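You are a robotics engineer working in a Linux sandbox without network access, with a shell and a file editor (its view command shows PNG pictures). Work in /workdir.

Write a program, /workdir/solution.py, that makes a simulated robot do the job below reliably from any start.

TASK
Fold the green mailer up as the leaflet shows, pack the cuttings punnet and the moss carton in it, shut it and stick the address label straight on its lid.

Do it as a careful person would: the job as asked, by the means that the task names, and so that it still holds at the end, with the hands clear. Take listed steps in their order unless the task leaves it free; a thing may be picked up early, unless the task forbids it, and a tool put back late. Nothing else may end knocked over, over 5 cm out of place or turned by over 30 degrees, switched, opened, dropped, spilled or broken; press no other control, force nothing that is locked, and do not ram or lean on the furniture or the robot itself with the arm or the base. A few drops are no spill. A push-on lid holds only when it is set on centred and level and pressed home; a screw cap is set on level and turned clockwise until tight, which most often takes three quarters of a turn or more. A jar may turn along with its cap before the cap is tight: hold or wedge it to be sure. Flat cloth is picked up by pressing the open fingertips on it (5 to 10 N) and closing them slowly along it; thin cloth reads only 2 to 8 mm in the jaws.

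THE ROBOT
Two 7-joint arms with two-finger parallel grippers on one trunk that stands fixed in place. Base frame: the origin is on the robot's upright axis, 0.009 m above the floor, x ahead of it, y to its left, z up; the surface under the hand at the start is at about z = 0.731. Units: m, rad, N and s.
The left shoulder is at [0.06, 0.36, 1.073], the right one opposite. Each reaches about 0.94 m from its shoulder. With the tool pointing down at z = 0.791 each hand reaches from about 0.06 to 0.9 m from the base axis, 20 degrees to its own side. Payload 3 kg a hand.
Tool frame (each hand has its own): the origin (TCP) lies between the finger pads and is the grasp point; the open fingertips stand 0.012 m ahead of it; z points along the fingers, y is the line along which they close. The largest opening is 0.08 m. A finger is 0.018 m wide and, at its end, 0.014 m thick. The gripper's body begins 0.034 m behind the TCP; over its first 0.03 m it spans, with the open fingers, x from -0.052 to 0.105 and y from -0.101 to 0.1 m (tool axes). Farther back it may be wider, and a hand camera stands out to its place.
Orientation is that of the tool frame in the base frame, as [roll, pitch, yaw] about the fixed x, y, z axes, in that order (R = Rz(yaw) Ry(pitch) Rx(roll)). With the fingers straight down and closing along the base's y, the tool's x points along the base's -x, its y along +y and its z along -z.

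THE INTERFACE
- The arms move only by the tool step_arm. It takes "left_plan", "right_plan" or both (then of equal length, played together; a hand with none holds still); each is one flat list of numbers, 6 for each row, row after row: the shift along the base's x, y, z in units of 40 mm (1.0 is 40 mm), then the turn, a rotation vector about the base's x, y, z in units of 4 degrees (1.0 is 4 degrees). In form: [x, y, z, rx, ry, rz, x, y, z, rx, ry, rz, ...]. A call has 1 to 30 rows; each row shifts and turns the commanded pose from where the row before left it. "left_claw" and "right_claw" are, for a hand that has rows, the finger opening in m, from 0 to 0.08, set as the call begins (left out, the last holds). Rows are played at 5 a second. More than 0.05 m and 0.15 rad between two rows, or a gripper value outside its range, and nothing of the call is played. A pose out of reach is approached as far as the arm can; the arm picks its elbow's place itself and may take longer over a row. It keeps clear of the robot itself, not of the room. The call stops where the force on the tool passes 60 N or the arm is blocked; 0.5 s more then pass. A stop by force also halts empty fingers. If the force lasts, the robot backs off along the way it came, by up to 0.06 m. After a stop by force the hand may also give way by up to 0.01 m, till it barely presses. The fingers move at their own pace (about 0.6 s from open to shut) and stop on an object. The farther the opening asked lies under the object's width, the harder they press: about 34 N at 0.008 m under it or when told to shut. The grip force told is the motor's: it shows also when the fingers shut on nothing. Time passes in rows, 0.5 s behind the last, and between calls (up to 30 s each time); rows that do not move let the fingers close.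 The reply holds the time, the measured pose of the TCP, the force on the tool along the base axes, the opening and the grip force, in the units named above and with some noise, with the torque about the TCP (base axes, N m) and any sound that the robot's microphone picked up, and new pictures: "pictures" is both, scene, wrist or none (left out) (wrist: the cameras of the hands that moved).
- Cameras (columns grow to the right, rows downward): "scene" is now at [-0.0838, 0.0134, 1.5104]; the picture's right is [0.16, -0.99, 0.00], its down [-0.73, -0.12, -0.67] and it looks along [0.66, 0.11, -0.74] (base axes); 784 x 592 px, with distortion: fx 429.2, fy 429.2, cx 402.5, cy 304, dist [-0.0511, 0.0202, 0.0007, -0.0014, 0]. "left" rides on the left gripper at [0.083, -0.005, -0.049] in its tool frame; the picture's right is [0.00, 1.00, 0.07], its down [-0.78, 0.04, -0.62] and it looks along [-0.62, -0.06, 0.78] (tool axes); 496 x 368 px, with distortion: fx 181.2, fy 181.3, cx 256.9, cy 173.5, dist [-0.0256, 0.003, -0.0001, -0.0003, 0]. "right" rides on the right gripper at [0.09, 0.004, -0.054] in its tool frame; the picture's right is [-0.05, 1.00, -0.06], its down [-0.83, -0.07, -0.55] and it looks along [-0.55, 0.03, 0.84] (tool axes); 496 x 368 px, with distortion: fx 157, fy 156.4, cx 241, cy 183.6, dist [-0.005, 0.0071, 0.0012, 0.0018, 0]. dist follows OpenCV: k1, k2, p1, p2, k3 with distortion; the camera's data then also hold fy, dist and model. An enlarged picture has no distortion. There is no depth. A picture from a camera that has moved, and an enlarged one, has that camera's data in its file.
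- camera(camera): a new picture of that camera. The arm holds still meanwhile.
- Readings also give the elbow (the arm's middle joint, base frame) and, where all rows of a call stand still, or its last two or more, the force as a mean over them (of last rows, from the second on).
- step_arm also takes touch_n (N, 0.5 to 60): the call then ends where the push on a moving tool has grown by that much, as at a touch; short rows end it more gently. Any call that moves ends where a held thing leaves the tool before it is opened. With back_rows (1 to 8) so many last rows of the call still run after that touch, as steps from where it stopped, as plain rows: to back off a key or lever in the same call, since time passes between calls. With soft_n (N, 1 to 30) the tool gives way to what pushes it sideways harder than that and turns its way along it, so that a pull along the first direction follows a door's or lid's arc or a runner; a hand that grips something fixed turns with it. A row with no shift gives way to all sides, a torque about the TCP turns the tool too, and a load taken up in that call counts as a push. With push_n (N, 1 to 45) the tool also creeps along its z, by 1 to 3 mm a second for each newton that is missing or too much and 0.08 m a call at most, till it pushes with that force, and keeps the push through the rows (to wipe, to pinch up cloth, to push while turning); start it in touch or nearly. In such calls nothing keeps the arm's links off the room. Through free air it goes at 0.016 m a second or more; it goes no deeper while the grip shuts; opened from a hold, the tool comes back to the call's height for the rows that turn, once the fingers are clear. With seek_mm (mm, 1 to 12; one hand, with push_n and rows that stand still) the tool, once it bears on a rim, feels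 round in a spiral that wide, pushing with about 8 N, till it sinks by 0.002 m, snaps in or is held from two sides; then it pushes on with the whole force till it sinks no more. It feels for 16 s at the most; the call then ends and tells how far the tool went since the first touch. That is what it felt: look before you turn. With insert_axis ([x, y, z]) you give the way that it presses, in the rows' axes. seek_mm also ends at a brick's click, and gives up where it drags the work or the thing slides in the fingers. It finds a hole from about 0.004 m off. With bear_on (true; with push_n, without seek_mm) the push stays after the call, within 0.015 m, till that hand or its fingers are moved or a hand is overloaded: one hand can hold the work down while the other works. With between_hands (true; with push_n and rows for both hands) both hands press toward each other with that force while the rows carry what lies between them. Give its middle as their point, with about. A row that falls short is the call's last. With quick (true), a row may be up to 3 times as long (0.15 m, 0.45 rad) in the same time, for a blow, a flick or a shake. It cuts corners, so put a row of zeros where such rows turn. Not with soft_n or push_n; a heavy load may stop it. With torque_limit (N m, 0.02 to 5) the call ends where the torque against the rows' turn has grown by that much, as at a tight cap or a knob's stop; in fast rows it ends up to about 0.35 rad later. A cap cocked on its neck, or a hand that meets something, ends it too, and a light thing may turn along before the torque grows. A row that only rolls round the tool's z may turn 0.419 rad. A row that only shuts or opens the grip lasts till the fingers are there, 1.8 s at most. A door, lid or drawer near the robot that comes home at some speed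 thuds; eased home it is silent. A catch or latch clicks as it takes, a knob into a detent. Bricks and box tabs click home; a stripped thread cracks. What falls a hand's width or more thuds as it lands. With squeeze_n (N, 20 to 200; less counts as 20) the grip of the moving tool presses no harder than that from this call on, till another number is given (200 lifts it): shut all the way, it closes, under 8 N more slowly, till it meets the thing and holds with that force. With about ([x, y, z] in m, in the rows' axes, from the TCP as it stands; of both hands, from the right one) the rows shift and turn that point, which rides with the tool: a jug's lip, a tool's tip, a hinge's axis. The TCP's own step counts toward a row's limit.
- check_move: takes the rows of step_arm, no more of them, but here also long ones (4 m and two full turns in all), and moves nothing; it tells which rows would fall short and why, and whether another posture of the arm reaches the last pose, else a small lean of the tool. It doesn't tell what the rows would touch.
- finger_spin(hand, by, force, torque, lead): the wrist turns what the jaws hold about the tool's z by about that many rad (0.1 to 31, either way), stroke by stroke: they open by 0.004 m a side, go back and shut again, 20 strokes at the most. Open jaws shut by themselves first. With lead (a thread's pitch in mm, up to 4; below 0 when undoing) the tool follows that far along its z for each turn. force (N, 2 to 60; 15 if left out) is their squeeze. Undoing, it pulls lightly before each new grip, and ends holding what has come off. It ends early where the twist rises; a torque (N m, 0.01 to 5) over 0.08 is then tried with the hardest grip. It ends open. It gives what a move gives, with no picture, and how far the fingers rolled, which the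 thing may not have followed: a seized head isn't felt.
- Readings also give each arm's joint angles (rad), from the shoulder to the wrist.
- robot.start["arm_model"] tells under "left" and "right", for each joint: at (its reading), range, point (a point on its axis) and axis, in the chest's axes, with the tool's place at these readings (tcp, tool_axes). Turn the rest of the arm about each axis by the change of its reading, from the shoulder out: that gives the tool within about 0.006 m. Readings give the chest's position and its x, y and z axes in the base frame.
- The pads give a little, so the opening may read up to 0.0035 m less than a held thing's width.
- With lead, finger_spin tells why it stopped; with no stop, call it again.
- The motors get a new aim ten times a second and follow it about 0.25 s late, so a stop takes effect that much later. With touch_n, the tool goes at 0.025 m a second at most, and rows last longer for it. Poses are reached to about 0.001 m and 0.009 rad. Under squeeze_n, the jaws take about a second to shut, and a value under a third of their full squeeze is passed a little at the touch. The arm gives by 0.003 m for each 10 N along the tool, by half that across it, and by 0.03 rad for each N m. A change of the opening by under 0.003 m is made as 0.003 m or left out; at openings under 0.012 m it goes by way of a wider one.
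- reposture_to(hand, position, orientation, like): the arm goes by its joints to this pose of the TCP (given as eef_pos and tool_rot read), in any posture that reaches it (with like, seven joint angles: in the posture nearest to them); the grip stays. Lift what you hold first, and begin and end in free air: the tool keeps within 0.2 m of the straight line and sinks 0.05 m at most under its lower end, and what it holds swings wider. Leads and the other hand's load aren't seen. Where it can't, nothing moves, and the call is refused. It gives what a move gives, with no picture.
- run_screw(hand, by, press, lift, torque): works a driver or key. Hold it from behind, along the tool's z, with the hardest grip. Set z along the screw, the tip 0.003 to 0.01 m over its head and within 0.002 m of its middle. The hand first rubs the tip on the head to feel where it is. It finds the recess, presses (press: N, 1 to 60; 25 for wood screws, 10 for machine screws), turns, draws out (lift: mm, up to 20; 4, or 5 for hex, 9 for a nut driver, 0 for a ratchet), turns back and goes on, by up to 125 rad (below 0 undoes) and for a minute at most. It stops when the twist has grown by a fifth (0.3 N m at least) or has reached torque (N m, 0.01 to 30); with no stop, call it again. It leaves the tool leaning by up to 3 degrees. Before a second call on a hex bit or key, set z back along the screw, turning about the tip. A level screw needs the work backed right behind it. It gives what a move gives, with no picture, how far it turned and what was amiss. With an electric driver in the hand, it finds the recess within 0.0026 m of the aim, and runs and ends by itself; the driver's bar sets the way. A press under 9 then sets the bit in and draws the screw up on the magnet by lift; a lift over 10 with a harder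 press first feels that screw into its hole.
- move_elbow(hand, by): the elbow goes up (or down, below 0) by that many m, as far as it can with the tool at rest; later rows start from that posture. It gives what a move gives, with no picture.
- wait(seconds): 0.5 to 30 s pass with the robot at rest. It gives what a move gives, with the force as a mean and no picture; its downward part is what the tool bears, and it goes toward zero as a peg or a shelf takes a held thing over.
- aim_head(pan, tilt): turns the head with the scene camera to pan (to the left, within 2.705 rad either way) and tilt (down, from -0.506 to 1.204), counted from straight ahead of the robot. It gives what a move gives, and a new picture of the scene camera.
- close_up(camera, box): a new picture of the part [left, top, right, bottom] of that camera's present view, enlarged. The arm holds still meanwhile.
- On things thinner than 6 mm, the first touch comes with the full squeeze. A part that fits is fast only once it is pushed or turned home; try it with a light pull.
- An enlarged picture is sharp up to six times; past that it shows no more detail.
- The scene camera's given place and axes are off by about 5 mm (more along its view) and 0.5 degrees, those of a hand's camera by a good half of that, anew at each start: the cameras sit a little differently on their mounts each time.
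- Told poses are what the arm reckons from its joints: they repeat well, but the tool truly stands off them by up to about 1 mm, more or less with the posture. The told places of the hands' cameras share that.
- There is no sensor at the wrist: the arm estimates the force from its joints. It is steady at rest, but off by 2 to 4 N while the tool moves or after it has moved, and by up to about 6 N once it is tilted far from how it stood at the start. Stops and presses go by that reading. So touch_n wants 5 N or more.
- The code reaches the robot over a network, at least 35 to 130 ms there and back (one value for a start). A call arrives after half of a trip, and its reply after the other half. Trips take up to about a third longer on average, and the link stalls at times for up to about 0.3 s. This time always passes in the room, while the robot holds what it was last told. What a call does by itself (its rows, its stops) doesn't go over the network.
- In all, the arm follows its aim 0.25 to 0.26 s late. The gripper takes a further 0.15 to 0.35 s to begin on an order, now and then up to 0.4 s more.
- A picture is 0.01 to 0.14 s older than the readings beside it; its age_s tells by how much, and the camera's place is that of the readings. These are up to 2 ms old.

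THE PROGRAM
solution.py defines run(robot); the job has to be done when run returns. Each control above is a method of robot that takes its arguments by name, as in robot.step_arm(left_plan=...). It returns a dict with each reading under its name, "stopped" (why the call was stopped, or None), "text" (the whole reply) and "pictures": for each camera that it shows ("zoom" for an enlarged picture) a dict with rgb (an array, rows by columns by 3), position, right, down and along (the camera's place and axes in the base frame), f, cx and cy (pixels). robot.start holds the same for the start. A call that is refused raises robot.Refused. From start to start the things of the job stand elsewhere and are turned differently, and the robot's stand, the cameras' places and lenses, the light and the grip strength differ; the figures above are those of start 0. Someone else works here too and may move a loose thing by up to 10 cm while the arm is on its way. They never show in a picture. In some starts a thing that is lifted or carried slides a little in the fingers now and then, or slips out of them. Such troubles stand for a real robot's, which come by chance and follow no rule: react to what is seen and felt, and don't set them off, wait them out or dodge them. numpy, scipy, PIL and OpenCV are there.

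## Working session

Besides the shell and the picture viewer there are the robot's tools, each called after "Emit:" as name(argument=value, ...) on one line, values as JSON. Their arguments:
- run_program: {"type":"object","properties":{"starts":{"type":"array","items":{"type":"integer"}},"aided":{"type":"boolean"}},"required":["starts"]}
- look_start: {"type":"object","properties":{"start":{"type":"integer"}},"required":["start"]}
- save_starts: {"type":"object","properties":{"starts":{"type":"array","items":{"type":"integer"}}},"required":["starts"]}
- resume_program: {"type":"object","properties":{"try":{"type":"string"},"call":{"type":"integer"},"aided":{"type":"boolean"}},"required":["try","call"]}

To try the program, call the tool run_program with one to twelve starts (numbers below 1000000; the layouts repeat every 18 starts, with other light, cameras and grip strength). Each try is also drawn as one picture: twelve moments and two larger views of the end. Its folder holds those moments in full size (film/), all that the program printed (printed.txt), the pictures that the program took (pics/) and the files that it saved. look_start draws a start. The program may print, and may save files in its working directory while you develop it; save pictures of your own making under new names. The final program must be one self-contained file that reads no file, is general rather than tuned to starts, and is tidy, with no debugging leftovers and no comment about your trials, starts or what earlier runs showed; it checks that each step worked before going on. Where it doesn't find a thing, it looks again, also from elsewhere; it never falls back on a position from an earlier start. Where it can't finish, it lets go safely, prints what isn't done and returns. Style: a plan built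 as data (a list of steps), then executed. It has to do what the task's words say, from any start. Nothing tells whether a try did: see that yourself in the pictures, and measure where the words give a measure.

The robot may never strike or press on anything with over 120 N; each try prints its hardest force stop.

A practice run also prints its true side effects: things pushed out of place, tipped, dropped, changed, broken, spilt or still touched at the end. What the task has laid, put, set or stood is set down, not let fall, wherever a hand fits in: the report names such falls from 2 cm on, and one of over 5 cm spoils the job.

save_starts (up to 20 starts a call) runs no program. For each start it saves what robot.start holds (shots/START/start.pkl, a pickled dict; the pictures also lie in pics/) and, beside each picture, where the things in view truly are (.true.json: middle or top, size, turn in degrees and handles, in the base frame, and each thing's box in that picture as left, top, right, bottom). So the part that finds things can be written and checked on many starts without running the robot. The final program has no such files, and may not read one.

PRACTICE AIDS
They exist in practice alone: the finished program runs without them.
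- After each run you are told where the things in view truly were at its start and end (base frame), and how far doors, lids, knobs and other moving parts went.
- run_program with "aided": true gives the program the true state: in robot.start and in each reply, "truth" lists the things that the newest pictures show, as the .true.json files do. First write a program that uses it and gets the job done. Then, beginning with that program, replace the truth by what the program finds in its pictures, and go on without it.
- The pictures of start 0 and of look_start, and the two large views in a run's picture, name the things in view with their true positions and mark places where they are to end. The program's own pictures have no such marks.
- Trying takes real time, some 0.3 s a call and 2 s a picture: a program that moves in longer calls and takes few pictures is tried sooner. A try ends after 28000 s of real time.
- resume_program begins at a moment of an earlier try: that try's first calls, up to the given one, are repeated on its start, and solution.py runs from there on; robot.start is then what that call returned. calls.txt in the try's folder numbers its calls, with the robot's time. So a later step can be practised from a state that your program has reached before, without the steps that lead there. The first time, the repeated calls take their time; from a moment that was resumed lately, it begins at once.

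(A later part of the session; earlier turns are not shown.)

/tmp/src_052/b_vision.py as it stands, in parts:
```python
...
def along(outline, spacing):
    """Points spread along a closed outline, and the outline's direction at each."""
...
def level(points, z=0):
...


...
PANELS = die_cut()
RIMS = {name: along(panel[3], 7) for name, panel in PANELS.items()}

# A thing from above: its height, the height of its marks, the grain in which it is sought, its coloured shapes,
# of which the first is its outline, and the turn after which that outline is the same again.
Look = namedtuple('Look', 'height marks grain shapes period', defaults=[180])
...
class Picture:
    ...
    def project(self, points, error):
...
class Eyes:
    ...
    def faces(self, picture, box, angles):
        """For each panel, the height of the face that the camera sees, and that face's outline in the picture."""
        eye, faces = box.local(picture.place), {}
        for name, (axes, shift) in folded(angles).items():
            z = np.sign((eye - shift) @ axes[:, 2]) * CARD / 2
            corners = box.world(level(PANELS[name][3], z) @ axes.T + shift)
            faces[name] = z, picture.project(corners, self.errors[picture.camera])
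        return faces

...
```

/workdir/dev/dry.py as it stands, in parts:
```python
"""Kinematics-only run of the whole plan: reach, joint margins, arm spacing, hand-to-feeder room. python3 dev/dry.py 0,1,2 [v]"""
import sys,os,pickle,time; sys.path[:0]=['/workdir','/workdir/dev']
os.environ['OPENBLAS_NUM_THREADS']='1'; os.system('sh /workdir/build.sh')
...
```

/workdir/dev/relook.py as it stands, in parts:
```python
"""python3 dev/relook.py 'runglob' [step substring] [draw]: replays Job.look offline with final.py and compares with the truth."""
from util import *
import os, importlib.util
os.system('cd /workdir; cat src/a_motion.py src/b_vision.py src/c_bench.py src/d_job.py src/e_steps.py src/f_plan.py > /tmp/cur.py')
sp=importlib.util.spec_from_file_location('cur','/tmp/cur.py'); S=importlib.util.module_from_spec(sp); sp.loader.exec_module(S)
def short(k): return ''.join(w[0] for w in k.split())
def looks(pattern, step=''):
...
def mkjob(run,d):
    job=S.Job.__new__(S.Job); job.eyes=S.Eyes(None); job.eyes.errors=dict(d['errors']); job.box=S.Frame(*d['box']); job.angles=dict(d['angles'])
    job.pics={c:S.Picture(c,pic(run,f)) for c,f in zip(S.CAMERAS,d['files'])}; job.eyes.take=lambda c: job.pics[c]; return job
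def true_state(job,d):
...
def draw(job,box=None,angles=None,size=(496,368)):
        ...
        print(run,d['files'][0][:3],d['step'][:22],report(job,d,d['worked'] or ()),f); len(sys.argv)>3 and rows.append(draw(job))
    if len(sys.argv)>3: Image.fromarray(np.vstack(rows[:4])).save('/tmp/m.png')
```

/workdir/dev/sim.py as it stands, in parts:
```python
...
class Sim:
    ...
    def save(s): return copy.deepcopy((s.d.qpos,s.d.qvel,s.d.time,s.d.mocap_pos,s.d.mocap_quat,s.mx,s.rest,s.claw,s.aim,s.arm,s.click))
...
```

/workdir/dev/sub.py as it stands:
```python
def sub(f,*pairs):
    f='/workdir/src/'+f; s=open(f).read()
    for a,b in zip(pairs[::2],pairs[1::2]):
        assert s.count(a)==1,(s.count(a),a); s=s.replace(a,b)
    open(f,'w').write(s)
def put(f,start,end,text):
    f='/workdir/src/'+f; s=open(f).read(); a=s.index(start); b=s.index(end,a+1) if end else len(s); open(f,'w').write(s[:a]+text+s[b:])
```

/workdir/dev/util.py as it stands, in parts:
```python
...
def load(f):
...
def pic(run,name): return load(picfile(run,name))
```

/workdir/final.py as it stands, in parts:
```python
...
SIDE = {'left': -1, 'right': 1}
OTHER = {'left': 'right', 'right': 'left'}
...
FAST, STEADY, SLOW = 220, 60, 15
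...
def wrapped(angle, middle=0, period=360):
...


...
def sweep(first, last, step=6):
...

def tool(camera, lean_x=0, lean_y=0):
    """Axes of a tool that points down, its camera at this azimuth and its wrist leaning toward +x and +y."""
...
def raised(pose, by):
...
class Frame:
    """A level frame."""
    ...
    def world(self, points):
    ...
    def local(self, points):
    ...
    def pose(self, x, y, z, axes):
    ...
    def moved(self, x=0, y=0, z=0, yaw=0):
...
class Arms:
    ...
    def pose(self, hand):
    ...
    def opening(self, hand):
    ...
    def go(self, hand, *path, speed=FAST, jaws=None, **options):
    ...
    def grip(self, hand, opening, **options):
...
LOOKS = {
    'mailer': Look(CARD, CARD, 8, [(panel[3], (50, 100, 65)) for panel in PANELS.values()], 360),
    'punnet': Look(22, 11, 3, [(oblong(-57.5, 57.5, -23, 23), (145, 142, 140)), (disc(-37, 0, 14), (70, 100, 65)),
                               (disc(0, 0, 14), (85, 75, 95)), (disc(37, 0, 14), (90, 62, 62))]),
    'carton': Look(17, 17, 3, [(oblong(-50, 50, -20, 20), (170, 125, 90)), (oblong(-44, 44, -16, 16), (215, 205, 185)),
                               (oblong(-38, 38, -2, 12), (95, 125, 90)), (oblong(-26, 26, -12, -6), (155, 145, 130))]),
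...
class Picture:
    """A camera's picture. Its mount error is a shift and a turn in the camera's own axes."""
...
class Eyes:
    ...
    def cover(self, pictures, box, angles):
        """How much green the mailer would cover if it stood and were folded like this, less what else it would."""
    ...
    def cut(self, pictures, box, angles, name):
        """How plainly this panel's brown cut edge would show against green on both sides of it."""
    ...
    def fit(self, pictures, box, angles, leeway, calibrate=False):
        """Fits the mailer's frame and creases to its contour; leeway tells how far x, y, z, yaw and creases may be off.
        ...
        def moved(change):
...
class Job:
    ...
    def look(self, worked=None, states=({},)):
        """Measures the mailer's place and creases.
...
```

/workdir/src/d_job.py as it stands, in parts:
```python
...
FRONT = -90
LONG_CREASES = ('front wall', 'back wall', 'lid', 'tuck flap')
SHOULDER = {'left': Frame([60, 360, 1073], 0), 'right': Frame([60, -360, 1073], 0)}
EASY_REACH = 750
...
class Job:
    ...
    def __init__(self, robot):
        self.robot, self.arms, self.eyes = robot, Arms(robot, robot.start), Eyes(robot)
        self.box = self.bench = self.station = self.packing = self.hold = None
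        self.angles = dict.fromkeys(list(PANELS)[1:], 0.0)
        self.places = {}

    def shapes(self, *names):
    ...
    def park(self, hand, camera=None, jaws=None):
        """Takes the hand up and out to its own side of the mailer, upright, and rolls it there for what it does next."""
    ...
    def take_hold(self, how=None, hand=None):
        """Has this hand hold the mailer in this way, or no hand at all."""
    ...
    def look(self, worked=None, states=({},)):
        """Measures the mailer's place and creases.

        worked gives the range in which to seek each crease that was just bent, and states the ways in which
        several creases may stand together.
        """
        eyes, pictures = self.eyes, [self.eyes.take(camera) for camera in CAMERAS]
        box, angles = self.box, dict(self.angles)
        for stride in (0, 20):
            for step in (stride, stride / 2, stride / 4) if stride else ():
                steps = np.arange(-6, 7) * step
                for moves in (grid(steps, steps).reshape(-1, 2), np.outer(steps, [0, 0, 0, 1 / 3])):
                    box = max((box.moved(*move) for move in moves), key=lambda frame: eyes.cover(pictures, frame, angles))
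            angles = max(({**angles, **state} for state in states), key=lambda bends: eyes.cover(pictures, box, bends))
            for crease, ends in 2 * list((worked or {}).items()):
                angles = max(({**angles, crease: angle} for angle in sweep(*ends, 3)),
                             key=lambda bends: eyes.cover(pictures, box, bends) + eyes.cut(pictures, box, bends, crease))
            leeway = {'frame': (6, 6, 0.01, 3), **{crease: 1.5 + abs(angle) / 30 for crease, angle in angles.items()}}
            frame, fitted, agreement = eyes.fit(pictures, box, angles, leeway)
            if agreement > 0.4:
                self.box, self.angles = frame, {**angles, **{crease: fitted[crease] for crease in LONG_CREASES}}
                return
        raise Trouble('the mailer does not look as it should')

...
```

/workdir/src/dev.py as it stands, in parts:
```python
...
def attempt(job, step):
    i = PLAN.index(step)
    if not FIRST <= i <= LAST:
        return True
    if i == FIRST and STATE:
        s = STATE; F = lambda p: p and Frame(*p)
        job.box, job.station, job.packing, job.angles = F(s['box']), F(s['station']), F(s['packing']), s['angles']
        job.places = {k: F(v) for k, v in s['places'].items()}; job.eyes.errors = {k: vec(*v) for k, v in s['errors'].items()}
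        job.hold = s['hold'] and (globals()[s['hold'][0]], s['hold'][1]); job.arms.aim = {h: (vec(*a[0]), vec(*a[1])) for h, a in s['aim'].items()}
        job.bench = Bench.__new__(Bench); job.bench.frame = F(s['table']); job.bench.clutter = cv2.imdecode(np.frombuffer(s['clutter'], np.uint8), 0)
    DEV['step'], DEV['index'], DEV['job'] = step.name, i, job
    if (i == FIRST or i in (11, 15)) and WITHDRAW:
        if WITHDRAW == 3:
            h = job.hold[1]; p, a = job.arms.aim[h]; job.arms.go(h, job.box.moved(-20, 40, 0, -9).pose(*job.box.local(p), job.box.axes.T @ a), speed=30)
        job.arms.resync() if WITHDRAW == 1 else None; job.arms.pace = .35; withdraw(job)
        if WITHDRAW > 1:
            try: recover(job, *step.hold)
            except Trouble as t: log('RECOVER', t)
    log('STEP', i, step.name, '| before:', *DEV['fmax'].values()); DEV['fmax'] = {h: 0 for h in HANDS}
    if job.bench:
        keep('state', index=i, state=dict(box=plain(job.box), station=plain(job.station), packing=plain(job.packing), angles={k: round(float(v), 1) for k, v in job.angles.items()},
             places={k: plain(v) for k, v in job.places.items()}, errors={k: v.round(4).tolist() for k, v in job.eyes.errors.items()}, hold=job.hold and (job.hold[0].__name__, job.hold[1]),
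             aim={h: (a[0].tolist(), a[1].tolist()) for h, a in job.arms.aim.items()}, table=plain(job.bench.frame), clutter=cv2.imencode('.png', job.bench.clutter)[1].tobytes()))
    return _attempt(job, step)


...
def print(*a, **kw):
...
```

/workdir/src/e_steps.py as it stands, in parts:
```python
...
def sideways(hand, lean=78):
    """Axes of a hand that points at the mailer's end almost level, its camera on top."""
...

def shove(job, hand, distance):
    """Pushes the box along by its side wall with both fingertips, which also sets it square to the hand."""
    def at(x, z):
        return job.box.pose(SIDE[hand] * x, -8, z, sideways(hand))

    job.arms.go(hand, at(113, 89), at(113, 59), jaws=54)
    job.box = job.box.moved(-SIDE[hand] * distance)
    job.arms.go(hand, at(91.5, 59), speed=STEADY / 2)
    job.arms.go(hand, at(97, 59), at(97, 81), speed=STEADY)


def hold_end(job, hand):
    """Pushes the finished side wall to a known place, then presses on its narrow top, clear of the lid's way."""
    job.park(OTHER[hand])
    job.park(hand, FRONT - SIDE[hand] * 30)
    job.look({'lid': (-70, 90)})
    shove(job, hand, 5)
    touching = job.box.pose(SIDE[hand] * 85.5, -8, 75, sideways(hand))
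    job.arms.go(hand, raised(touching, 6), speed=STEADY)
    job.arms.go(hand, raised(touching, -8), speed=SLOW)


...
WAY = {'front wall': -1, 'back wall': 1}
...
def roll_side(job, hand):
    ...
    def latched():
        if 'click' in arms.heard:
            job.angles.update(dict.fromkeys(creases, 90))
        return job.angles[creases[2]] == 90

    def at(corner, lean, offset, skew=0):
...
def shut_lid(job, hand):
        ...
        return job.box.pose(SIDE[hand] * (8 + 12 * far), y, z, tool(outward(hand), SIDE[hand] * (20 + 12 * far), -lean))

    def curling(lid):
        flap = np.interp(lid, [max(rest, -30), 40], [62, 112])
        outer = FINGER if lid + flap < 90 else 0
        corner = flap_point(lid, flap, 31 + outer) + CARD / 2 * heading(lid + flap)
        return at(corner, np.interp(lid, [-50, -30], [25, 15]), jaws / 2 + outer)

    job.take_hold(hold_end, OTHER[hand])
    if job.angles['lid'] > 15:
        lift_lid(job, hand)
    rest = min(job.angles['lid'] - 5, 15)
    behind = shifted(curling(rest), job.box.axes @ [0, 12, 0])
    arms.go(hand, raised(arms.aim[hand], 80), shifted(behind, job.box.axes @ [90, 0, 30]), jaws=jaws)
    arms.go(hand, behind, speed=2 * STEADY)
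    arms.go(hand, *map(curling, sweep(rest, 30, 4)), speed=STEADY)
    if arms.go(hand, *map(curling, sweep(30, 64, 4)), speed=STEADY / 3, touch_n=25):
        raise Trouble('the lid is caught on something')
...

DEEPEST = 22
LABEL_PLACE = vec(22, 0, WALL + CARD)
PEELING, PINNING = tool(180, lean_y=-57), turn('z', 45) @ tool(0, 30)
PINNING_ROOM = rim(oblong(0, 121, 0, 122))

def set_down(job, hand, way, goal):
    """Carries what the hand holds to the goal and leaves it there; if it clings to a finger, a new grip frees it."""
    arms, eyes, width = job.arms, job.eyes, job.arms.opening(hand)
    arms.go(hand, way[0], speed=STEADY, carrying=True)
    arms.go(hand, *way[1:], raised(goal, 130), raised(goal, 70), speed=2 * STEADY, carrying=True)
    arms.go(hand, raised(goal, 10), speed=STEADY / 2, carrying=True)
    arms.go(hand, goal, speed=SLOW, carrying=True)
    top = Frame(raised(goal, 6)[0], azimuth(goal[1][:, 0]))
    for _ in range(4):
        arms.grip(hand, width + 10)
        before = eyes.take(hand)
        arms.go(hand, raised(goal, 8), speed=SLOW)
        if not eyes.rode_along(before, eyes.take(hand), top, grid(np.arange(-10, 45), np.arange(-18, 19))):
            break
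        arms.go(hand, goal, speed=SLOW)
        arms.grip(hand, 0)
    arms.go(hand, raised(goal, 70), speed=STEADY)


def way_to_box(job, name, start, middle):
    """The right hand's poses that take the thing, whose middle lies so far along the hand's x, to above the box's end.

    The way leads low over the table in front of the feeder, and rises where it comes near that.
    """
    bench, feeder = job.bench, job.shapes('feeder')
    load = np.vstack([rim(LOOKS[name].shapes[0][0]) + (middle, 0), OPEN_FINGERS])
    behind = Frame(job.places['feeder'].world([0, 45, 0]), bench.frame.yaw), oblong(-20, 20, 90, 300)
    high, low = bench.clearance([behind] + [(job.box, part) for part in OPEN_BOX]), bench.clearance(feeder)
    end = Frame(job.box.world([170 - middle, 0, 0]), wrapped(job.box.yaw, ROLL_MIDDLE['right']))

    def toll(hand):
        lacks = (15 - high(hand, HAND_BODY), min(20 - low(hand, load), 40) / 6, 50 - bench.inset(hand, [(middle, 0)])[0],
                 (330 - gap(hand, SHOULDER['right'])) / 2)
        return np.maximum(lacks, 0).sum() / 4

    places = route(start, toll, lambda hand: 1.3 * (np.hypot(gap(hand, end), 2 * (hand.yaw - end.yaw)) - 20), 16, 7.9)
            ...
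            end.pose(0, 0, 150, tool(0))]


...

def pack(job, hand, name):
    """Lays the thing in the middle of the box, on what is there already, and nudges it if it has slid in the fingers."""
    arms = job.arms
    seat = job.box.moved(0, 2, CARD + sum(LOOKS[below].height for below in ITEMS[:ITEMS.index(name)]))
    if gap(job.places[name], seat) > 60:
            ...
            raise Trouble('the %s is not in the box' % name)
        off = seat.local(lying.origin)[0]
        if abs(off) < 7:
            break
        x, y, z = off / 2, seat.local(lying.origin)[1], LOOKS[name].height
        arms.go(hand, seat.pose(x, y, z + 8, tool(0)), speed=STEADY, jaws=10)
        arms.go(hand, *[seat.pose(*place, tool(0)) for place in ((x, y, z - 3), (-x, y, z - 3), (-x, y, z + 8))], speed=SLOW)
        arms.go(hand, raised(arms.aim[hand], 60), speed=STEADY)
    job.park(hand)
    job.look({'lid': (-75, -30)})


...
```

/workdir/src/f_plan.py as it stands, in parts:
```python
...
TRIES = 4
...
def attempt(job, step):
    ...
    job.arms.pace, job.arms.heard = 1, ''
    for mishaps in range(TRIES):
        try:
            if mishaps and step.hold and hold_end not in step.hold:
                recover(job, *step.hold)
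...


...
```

```bash
cd /workdir/dev; cat > /tmp/t.py <<'E'
import sys; sys.path.insert(0,'/workdir/dev')
from relook import *
rows=[]
for r,k in (('075_start146','098'),('075_start147','100'),('075_start160','105')):
    for run,d in looks(r):
        if d['files'][0][:3]==k:
            job=mkjob(run,d); b=job.box; pics=list(job.pics.values()); c=list(d['worked'])[0]
            print(run,{short(k):round(v) for k,v in job.angles.items()},[p.data.get('age_s') for p in pics])
            for p in pics: print(' ',p.camera,[round(job.eyes.cover([p],b,{**job.angles,c:a})) for a in S.sweep(*d['worked'][c],12)])
            print('  cut',[round(job.eyes.cut(pics,b,{**job.angles,c:a},c)) for a in S.sweep(*d['worked'][c],12)])
            job.look(d['worked']); print(b.local(job.box.origin).round(1),job.box.yaw-b.yaw,job.angles[c]); rows.append(draw(job))
Image.fromarray(np.vstack(rows)).save('/tmp/m.png')
E
python3 /tmp/t.py
```

```text
075_start146 {'fw': 89, 'bw': 89, 'l': -1, 'tf': 0, 'lfe': 89, 'lbe': 86, 'low': 90, 'lwt': 90, 'liw': 90, 'llw': 94, 'rfe': 89, 'rbe': 86, 'row': 90, 'rwt': 90, 'riw': 90, 'rlw': 0} [0.079, 0.086, 0.067]
  scene [586, 588, 591, 594, 598, 602, 606, 606, 606, 606, 606, 606]
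  left [5584, 5654, 5719, 5779, 5830, 5872, 5903, 5913, 5902, 5887, 5857, 5813]
  right [1262, 1287, 1285, 1289, 1291, 1294, 1296, 1295, 1296, 1296, 1296, 1296]
  cut [10, 10, 12, 10, 9, 6, 6, 12, 6, 8, 22, 17]
[-2.2 -0.1  0. ] -0.3796594709558576 79.02439024390243
075_start147 {'fw': 87, 'bw': 92, 'l': -5, 'tf': 2, 'lfe': 92, 'lbe': 89, 'low': 90, 'lwt': 90, 'liw': 90, 'llw': 91, 'rfe': 89, 'rbe': 89, 'row': 90, 'rwt': 90, 'riw': 90, 'rlw': 0} [0.048, 0.028, 0.047]
  scene [995, 998, 1005, 1010, 1018, 1026, 1032, 1031, 1032, 1032, 1032, 1032]
  left [4909, 4978, 5036, 5094, 5141, 5184, 5211, 5211, 5197, 5185, 5163, 5125]
  right [1709, 1705, 1707, 1710, 1710, 1710, 1710, 1710, 1706, 1712, 1711, 1710]
  cut [23, 16, 16, 15, 15, 9, 19, 18, 15, 24, 32, 39]
[-0.4 -2.6  0. ] -0.30646864575825816 70.2439024390244
075_start160 {'fw': 91, 'bw': 92, 'l': -8, 'tf': 6, 'lfe': 92, 'lbe': 86, 'low': 90, 'lwt': 90, 'liw': 90, 'llw': 97, 'rfe': 89, 'rbe': 89, 'row': 90, 'rwt': 90, 'riw': 90, 'rlw': 94} [0.028, 0.035, 0.023]
  scene [714, 709, 709, 717, 740, 770, 751, 660, 563, 462, 414, 414, 417, 417, 398]
  left [-805, -805, -1219, -1702, -3254, -5622, -5824, -3855, -1691, -985, -806, -807, -806, -806, -809]
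  right [239, 243, 255, 276, 323, 396, 422, 391, 362, 327, 296, 286, 284, 291, 302]
  cut [4, 6, 7, 4, 4, 9, 4, 3, 2, 4, 5, 7, 19, 17, 20]
[-1.5 -0.2  0. ] 0.04248479704867236 -55.73717766329177
```

View /tmp/m.png

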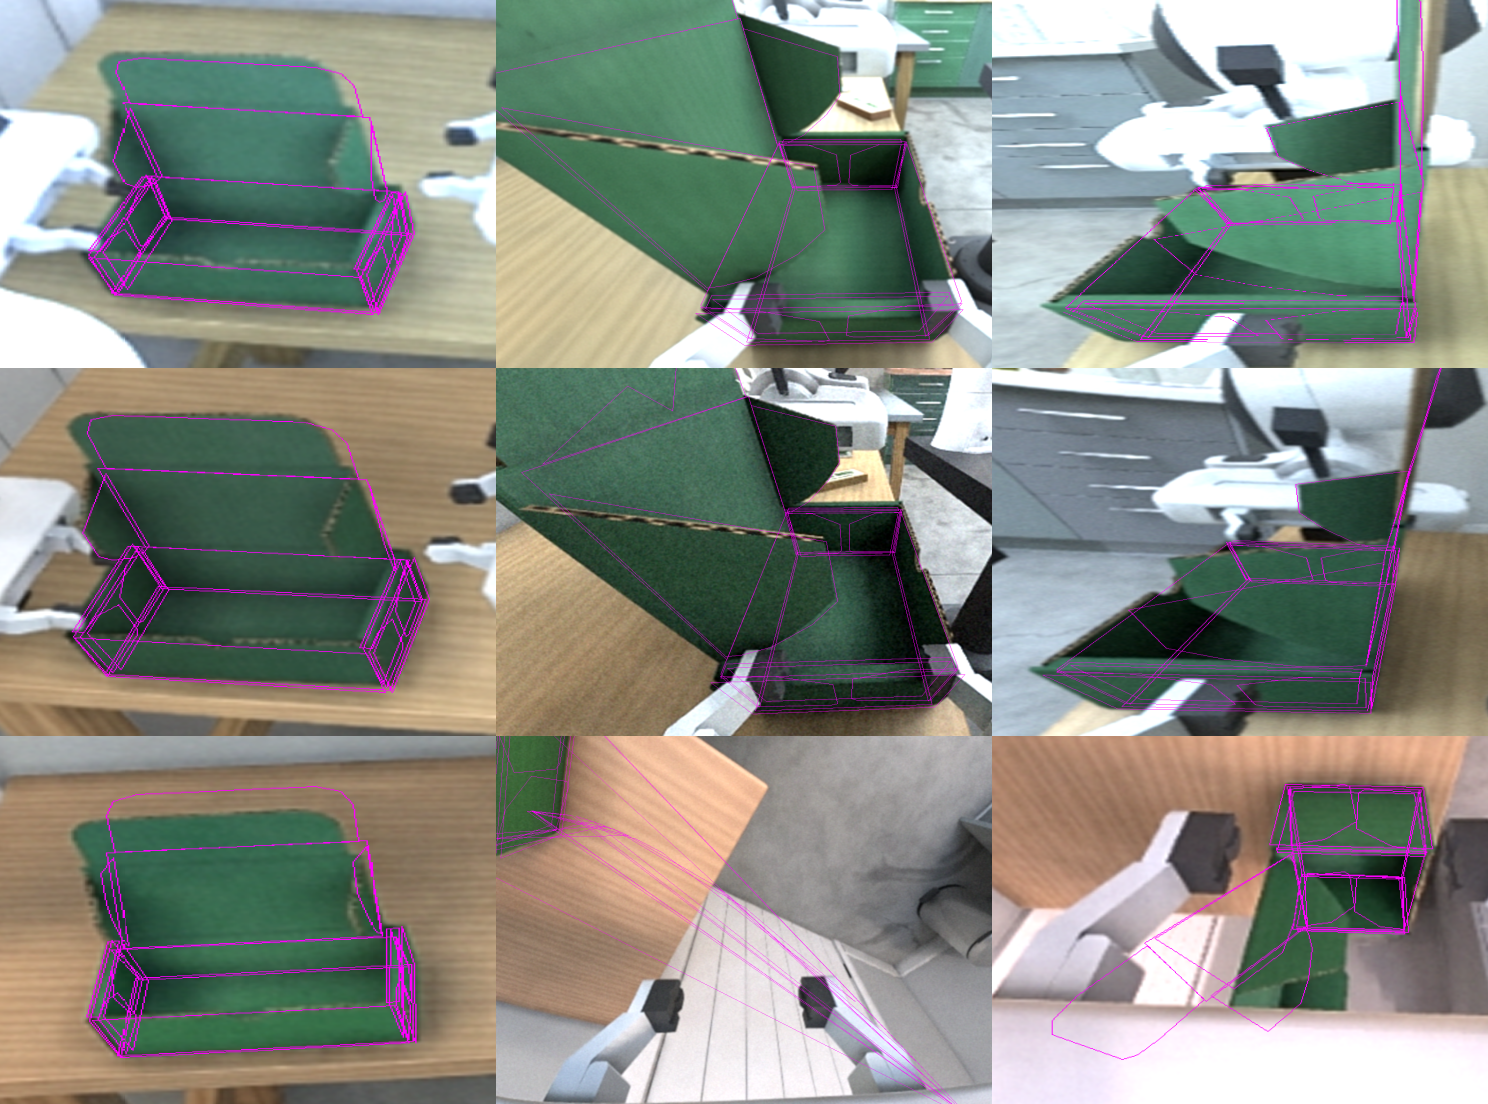

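```bash
cd /workdir/dev; cat > score.py <<'E'
"""python3 dev/score.py OUT: replays all looks of whole runs with the current sources -> /tmp/OUT.pkl"""
import os; os.environ['OPENBLAS_NUM_THREADS']='1'
from relook import *
from multiprocessing import Pool
import time
cv2.setNumThreads(1)
def one(a):
    run,d=a; job=mkjob(run,d); fit=job.eyes.fit; ag=[]
    def f(*x,**k): r=fit(*x,**k); ag.append(r[2]); return r
    job.eyes.fit=f; t=time.process_time()
    try: job.look(d['worked'],d.get('states',({},))); ok=True
    except S.Trouble: ok=False
    tr=None
    if 'green mailer' in d['fresh']:
        b,an=true_state(job,d); tr=(job.box.local(b.origin)[:2],S.wrapped(b.yaw-job.box.yaw),{k:an[k] for k in an if k in d['fresh']})
    return dict(run=run,k=d['files'][0][:3],step=d['step'],ok=ok,agree=ag[-1],box=(job.box.origin,job.box.yaw),angles=job.angles,worked=d['worked'],truth=tr,t=time.process_time()-t)
if __name__=='__main__':
    jobs=[x for p in sys.argv[2:] for x in looks(p)]
    pickle.dump(Pool(2).map(one,jobs,4),open('/tmp/%s.pkl'%sys.argv[1],'wb')); print(len(jobs))
E
ls -d ../runs/05[1356]_* | tr '\n' ' '; time python3 score.py old '051_*' '055_*' '056_*' '075_*'
```

```text
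../runs/051_start22 ../runs/053_start109 ../runs/053_start115 ../runs/053_start117 ../runs/055_start10 ../runs/055_start115 ../runs/055_start117 ../runs/055_start22 ../runs/056_start10 ../runs/056_start117 719
real	4m18.567s
user	8m24.018s
sys	0m3.811s
```

```bash
cd /workdir/dev && python3 - <<'E'
from sub import *
sub('b_vision.py', '''        """For each panel, the height of the face that the camera sees, and that face's outline in the picture."""
''', '''        """For each panel ahead of the camera, the height of the face that it sees, and that face's outline in the picture."""
''', '''            corners = box.world(level(PANELS[name][3], z) @ axes.T + shift)
            faces[name] = z, picture.project(corners, self.errors[picture.camera])
''', '''            points = box.world(level(OUTLINES[name], z) @ axes.T + shift)
            ahead = points[(points - picture.place) @ picture.axes[2] > 10]
            if len(ahead) > 2:
                faces[name] = z, picture.project(ahead, self.errors[picture.camera])
''', '''RIMS = {name: along(panel[3], 7) for name, panel in PANELS.items()}
''', '''RIMS = {name: along(panel[3], 7) for name, panel in PANELS.items()}
OUTLINES = {name: np.linspace(panel[3], np.roll(panel[3], -1, axis=0), 10, endpoint=False, axis=1).reshape(-1, 2)
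            for name, panel in PANELS.items()}
''')
E
cat > cmp.py <<'E'
import pickle,sys,numpy as np,collections
def short(k): return ''.join(w[0] for w in k.split())
R=[pickle.load(open('/tmp/%s.pkl'%n,'rb')) for n in sys.argv[1:3]]
for r in R:
    t=[x for x in r if x['truth'] and x['ok']]; e=np.array([[*x['truth'][0],x['truth'][1]] for x in t]); a=np.array([abs(x['angles'][k]-v) for x in t for k,v in x['truth'][2].items() if k in (x['worked'] or ()) or k in('lid','tuck flap','front wall','back wall')])
    print('fail',sum(not x['ok'] for x in r),'agree',np.percentile([x['agree'] for x in r],[1,5,50]).round(2),'err50/90/99',np.percentile(abs(e),[50,90,99],axis=0).round(1).tolist(),'ang',np.percentile(a,[50,90,97,99]).round(1),'t%.2f'%np.mean([x['t'] for x in r]))
for a,b in zip(*R):
    d=np.linalg.norm(a['box'][0]-b['box'][0]); ks=[k for k in a['angles'] if abs(a['angles'][k]-b['angles'][k])>7]
    if d>3 or ks or a['ok']!=b['ok']: print(a['run'][:3]+a['run'][9:].rjust(4),a['k'],a['step'][:18],'%.2f>%.2f d%.0f'%(a['agree'],b['agree'],d),*['%s %.0f>%.0f%s'%(short(k),a['angles'][k],b['angles'][k],'(%.0f)'%b['truth'][2][k] if b['truth'] and k in b['truth'][2] else '') for k in ks])
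E
python3 score.py new '051_*' '055_*' '056_*' '075_*'; python3 cmp.py old new
```

```text
719
fail 1 agree [0.55 0.68 0.8 ] err50/90/99 [[0.4, 0.5, 0.3], [1.5, 1.4, 0.5], [11.7, 12.4, 2.2]] ang [ 0.7  3.2  8.  38.7] t0.67
fail 1 agree [0.54 0.67 0.8 ] err50/90/99 [[0.5, 0.5, 0.3], [1.5, 1.5, 0.5], [12.1, 12.5, 2.0]] ang [ 0.7  3.3  7.5 35.9] t0.69
051  22 001 fold the right win 0.75>0.67 d0 l 8>-11(-1) tf 0>26(1)
051  22 013 fold the tuck flap 0.61>0.63 d0 tf 104>-3(1)
055  10 093 fold the right win 0.71>0.73 d1 bw 94>86(89) l -11>4(-1) tf 9>-0(1)
055  10 105 fold the tuck flap 0.78>0.82 d0 tf 32>-0(1)
055  10 123 fold the tuck flap 0.75>0.77 d0 tf 16>5(-32)
055  22 093 fold the right win 0.78>0.72 d0 tf 6>28(1)
055  22 105 fold the tuck flap 0.80>0.74 d0 tf 2>36(1)
056  10 093 fold the right win 0.70>0.74 d1 bw 92>84(89) l -5>7(-1)
075 160 105 fold the tuck flap 0.60>0.77 d1 l -56>-15
075 160 134 shut the lid 0.69>0.69 d2 bw 117>108 l -63>-78
```

```bash
cd /workdir/dev; cat > /tmp/t.py <<'E'
import sys; sys.path.insert(0,'/workdir/dev')
from relook import *
for run,d in looks('075_start148'):
    if d['files'][0][:3]=='112':
        job=mkjob(run,d); b=job.box
        job.look(d['worked']); print(b.local(job.box.origin).round(1),job.box.yaw-b.yaw)
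        job.pics={k:S.Picture('right',pic(run,k)) for k in (109,110,111)}
        Image.fromarray(draw(job,b,size=(560,420))).save('/tmp/m.png')
E
python3 /tmp/t.py
```

```text
[4.5 3.8 0. ] 2.868462805954337
```

View /tmp/m.png

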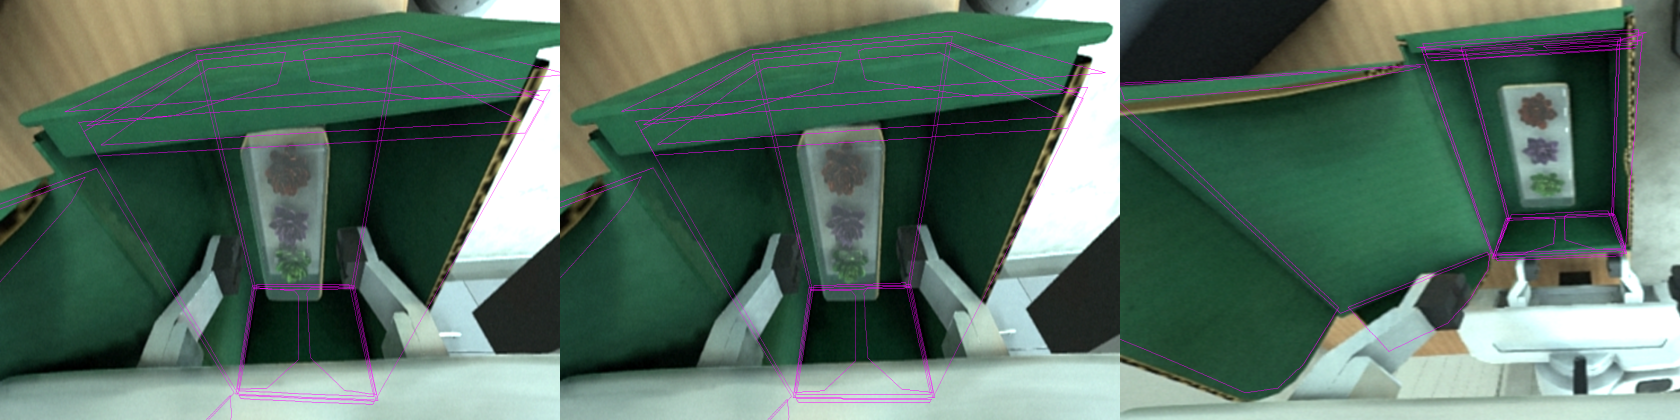

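```bash
cd /workdir/dev; cat > /tmp/t.py <<'E'
import sys; sys.path.insert(0,'/workdir/dev')
from relook import *
for f in sorted(glob.glob('/workdir/runs/0[67][25]_*/data.pkl')):
    o=''
    D=pickle.load(open(f,'rb'))
    for i,d in enumerate(D):
        if d['kind']=='find' and d['extent']==(35,30) and d['found']:
            a=S.Frame(*d['area']); p=a.local(d['found'][0]); 
            nxt=[e for e in D[i:] if e['kind']=='state'][:1]
            o+=' %s %.1f,%.1f,%.0f'%(d['name'][0],*p[:2],S.wrapped(d['found'][1]-a.yaw))
            if nxt: o+='[%.1f]'%S.Frame(*nxt[0]['state']['box']).local(d['found'][0])[0]
    if o: print(f.split('/')[-2][-3:],o)
E
python3 /tmp/t.py
```

```text
127  p -0.9,-1.9,0[-0.9] c -0.9,-1.9,0[-0.9]
130  p -0.1,0.9,0[-0.0] c -1.9,0.1,0[-1.8]
133  p -1.1,0.9,0[-1.2] c -2.9,0.1,0[-2.5]
135  p -1.9,1.1,-1[-1.7] c -3.9,1.1,-1[-3.3]
137  p 0.1,0.1,0[0.1] c 6.9,-0.1,0[7.1]
138  p -1.1,-0.1,0[-0.5] c -1.9,0.1,0[-1.7]
139  p -1.9,1.1,0[-0.2] c 1.9,0.9,-1[2.0]
140  p -2.1,-0.1,0[-0.2] c -1.9,0.1,-1[-1.7]
141  p -1.9,-0.9,0[-1.9] c -0.9,0.1,0[-0.8]
142  p -1.9,0.1,0[-1.5] c -1.1,-0.1,0[-0.8]
143  p -0.9,1.1,0[-0.5] c -1.9,3.1,0[-2.5]
144  p -0.9,2.1,0[-2.5] c 2.9,0.9,-1[2.6]
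146  p -0.9,-4.9,1[-1.8] c -1.9,-0.9,0[-2.0]
147  p 0.1,-0.9,1[-4.7] c -2.1,-3.1,0[-2.4]
148  p 0.9,4.9,0[-3.5] c -0.9,3.1,1[-3.2]
149  p 0.1,-0.9,-1[-1.4] c 8.9,-1.0,1[8.9] c 0.9,-1.1,-1[0.9]
150  p -0.1,0.9,-1[-0.9] c 1.1,-1.9,0[0.9]
152  p 2.1,1.1,0[0.7] c 0.1,0.1,1[-0.4]
153  p 0.1,0.1,0[-3.2] c 0.1,1.1,-1[0.1]
154  p -1.1,0.9,0[-2.3] c -1.9,0.1,0[-2.6]
156  p -0.1,-0.1,0[-1.5] c 1.1,0.1,0[1.1]
158  p 4.9,-4.1,0[-2.0] c 1.1,0.1,1[0.5]
160  p -1.9,0.1,-1[-1.8] c 0.9,-0.1,0[1.1]
```

```bash
cd /workdir/dev && python3 - <<'E'
from sub import *
sub('e_steps.py',
'''def hold_end(job, hand):
    """Pushes the finished side wall to a known place, then presses on its narrow top, clear of the lid's way."""
    job.park(OTHER[hand])
    job.park(hand, FRONT - SIDE[hand] * 30)
    job.look({'lid': (-70, 90)})
    shove(job, hand, 5)
    touching = job.box.pose(SIDE[hand] * 85.5, -8, 75, sideways(hand))
    job.arms.go(hand, raised(touching, 6), speed=STEADY)
    job.arms.go(hand, raised(touching, -8), speed=SLOW)
''', '''def hold_end(job, hand, x=83):
    """Pushes the finished side wall to a known place, then presses on its narrow top."""
    face_end(job, hand)
    shove(job, hand, 5)
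    touching = job.box.pose(SIDE[hand] * x, -8, 75, sideways(hand))
    job.arms.go(hand, raised(touching, 6), speed=STEADY)
    job.arms.go(hand, raised(touching, -8), speed=SLOW)


def hold_brink(job, hand):
    """Presses on the outer edge of the side wall's top, which holds less firmly but is clear of the wing's way."""
    hold_end(job, hand, 85.5)
''',
'''def shove(job, hand, distance):
''', '''def face_end(job, hand):
    """Measures the box from both ends, then turns this hand toward its end."""
    job.park(OTHER[hand])
    job.park(hand)
    job.look({'lid': (-70, 90)} if job.mishaps else None)
    job.park(hand, FRONT - SIDE[hand] * 30)


def shove(job, hand, distance):
''',
'''        job.park(OTHER[hand])
        job.park(hand, FRONT - SIDE[hand] * 30)
        job.look()
        shove(job, hand, distance)
''', '''        face_end(job, hand)
        shove(job, hand, distance)
''',
"    job.take_hold(hold_end, OTHER[hand])\n", "    job.take_hold(hold_brink, OTHER[hand])\n",
'''            job.angles.update(dict.fromkeys(creases, 90))
        return job.angles[creases[2]] == 90
''', '''            job.angles.update(dict.fromkeys([*creases, *WAY], 90))
            job.loose = 'lid', 'tuck flap'
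        return job.angles[creases[2]] == 90
''',
'''def set_down(job, hand, way, goal):
    """Carries what the hand holds to the goal and leaves it there; if it clings to a finger, a new grip frees it."""
    arms, eyes, width = job.arms, job.eyes, job.arms.opening(hand)
    arms.go(hand, way[0], speed=STEADY, carrying=True)
    arms.go(hand, *way[1:], raised(goal, 130), raised(goal, 70), speed=2 * STEADY, carrying=True)
    arms.go(hand, raised(goal, 10), speed=STEADY / 2, carrying=True)
    arms.go(hand, goal, speed=SLOW, carrying=True)
    top = ''', '''def release(job, hand):
    """Lets go of what the hand has set down; if it clings to a finger, a new grip frees it."""
    arms, eyes, goal, width = job.arms, job.eyes, job.arms.aim[hand], job.arms.opening(hand)
    top = ''',
'''def way_to_box(job, name, start, middle):
''', '''def set_down(job, hand, way, goal):
    """Carries what the hand holds along this way to the goal and leaves it there."""
    job.arms.go(hand, way[0], speed=STEADY, carrying=True)
    job.arms.go(hand, *way[1:], raised(goal, 130), raised(goal, 70), speed=2 * STEADY, carrying=True)
    job.arms.go(hand, raised(goal, 10), speed=STEADY / 2, carrying=True)
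    job.arms.go(hand, goal, speed=SLOW, carrying=True)
    release(job, hand)


def way_to_box(job, name, start, middle):
''',
'''def pack(job, hand, name):
    """Lays the thing in the middle of the box, on what is there already, and nudges it if it has slid in the fingers."""
''', '''def centre(job, hand, top, x, y):
    """Shifts a thing that lies at (x, y) in the frame of its top to x = 0: by its sides if the fingers reach them."""
    arms = job.arms
    first, last = (top.pose(way * x / 2, y, 0, tool(0)) for way in (1, -1))
    by_sides = job.box.local(top.origin)[2] - 11 > DEEPEST
    arms.go(hand, raised(first, 40), raised(first, 8), speed=STEADY, jaws=54 if by_sides else 10)
    if by_sides:
        arms.go(hand, raised(first, -11), speed=SLOW)
        arms.grip(hand, 0, squeeze_n=20)
        arms.grip(hand, 0)
        arms.go(hand, raised(last, -10), speed=SLOW)
        release(job, hand)
    else:
        arms.go(hand, raised(first, -3), raised(last, -3), raised(last, 8), speed=SLOW)
        arms.go(hand, raised(last, 68), speed=STEADY)


def pack(job, hand, name):
    """Lays the thing on what is in the box already, and sees that it lies in the middle, where the wings pass it."""
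''',
'''        off = seat.local(lying.origin)[0]
        if abs(off) < 7:
            break
        x, y, z = off / 2, seat.local(lying.origin)[1], LOOKS[name].height
        arms.go(hand, seat.pose(x, y, z + 8, tool(0)), speed=STEADY, jaws=10)
        arms.go(hand, *[seat.pose(*place, tool(0)) for place in ((x, y, z - 3), (-x, y, z - 3), (-x, y, z + 8))], speed=SLOW)
        arms.go(hand, raised(arms.aim[hand], 60), speed=STEADY)
''', '''        x, y, _ = seat.local(lying.origin)
        if abs(x) < SLACK[name]:
            break
        centre(job, hand, seat.moved(z=LOOKS[name].height), x, y)
''',
"DEEPEST = 22\n", "DEEPEST = 22\nSLACK = {'punnet': 4, 'carton': 7}\n")
sub('d_job.py', "LONG_CREASES = ('front wall', 'back wall', 'lid', 'tuck flap')\n", "",
"        self.places = {}\n", "        self.loose = 'front wall', 'back wall', 'lid', 'tuck flap'\n        self.places, self.mishaps = {}, 0\n",
"for crease in LONG_CREASES", "for crease in self.loose")
sub('f_plan.py', '''    for mishaps in range(TRIES):
        try:
            if mishaps and step.hold''', '''    for job.mishaps in range(TRIES):
        try:
            if job.mishaps and step.hold''')
sub('dev.py', "        job.places = {k: F(v)", "        job.loose = job.loose[2 * (job.angles['right inner wall'] == 90):]\n        job.places = {k: F(v)")
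s=open('relook.py').read().replace("job.angles=dict(d['angles'])\n","job.angles=dict(d['angles']); job.loose=('front wall','back wall','lid','tuck flap')\n"); open('relook.py','w').write(s)
E
cd ..; grep -n "for job.mishaps" -B3 -A12 src/f_plan.py
```

```text
55-def attempt(job, step):
56-    """Does the step. After a mishap the hands withdraw and begin it again, more slowly."""
57-    job.arms.pace, job.arms.heard = 1, ''
58:    for job.mishaps in range(TRIES):
59-        try:
60-            if job.mishaps and step.hold and hold_end not in step.hold:
61-                recover(job, *step.hold)
62-            job.take_hold(*step.hold)
63-            step.action(job, *step.arguments)
64-            return True
65-        except (Trouble, job.robot.Refused) as trouble:
66-            print('Could not %s: %s' % (step.name, trouble))
67-            job.arms.pace = 0.35
68-            withdraw(job)
69-    return False
70-
```

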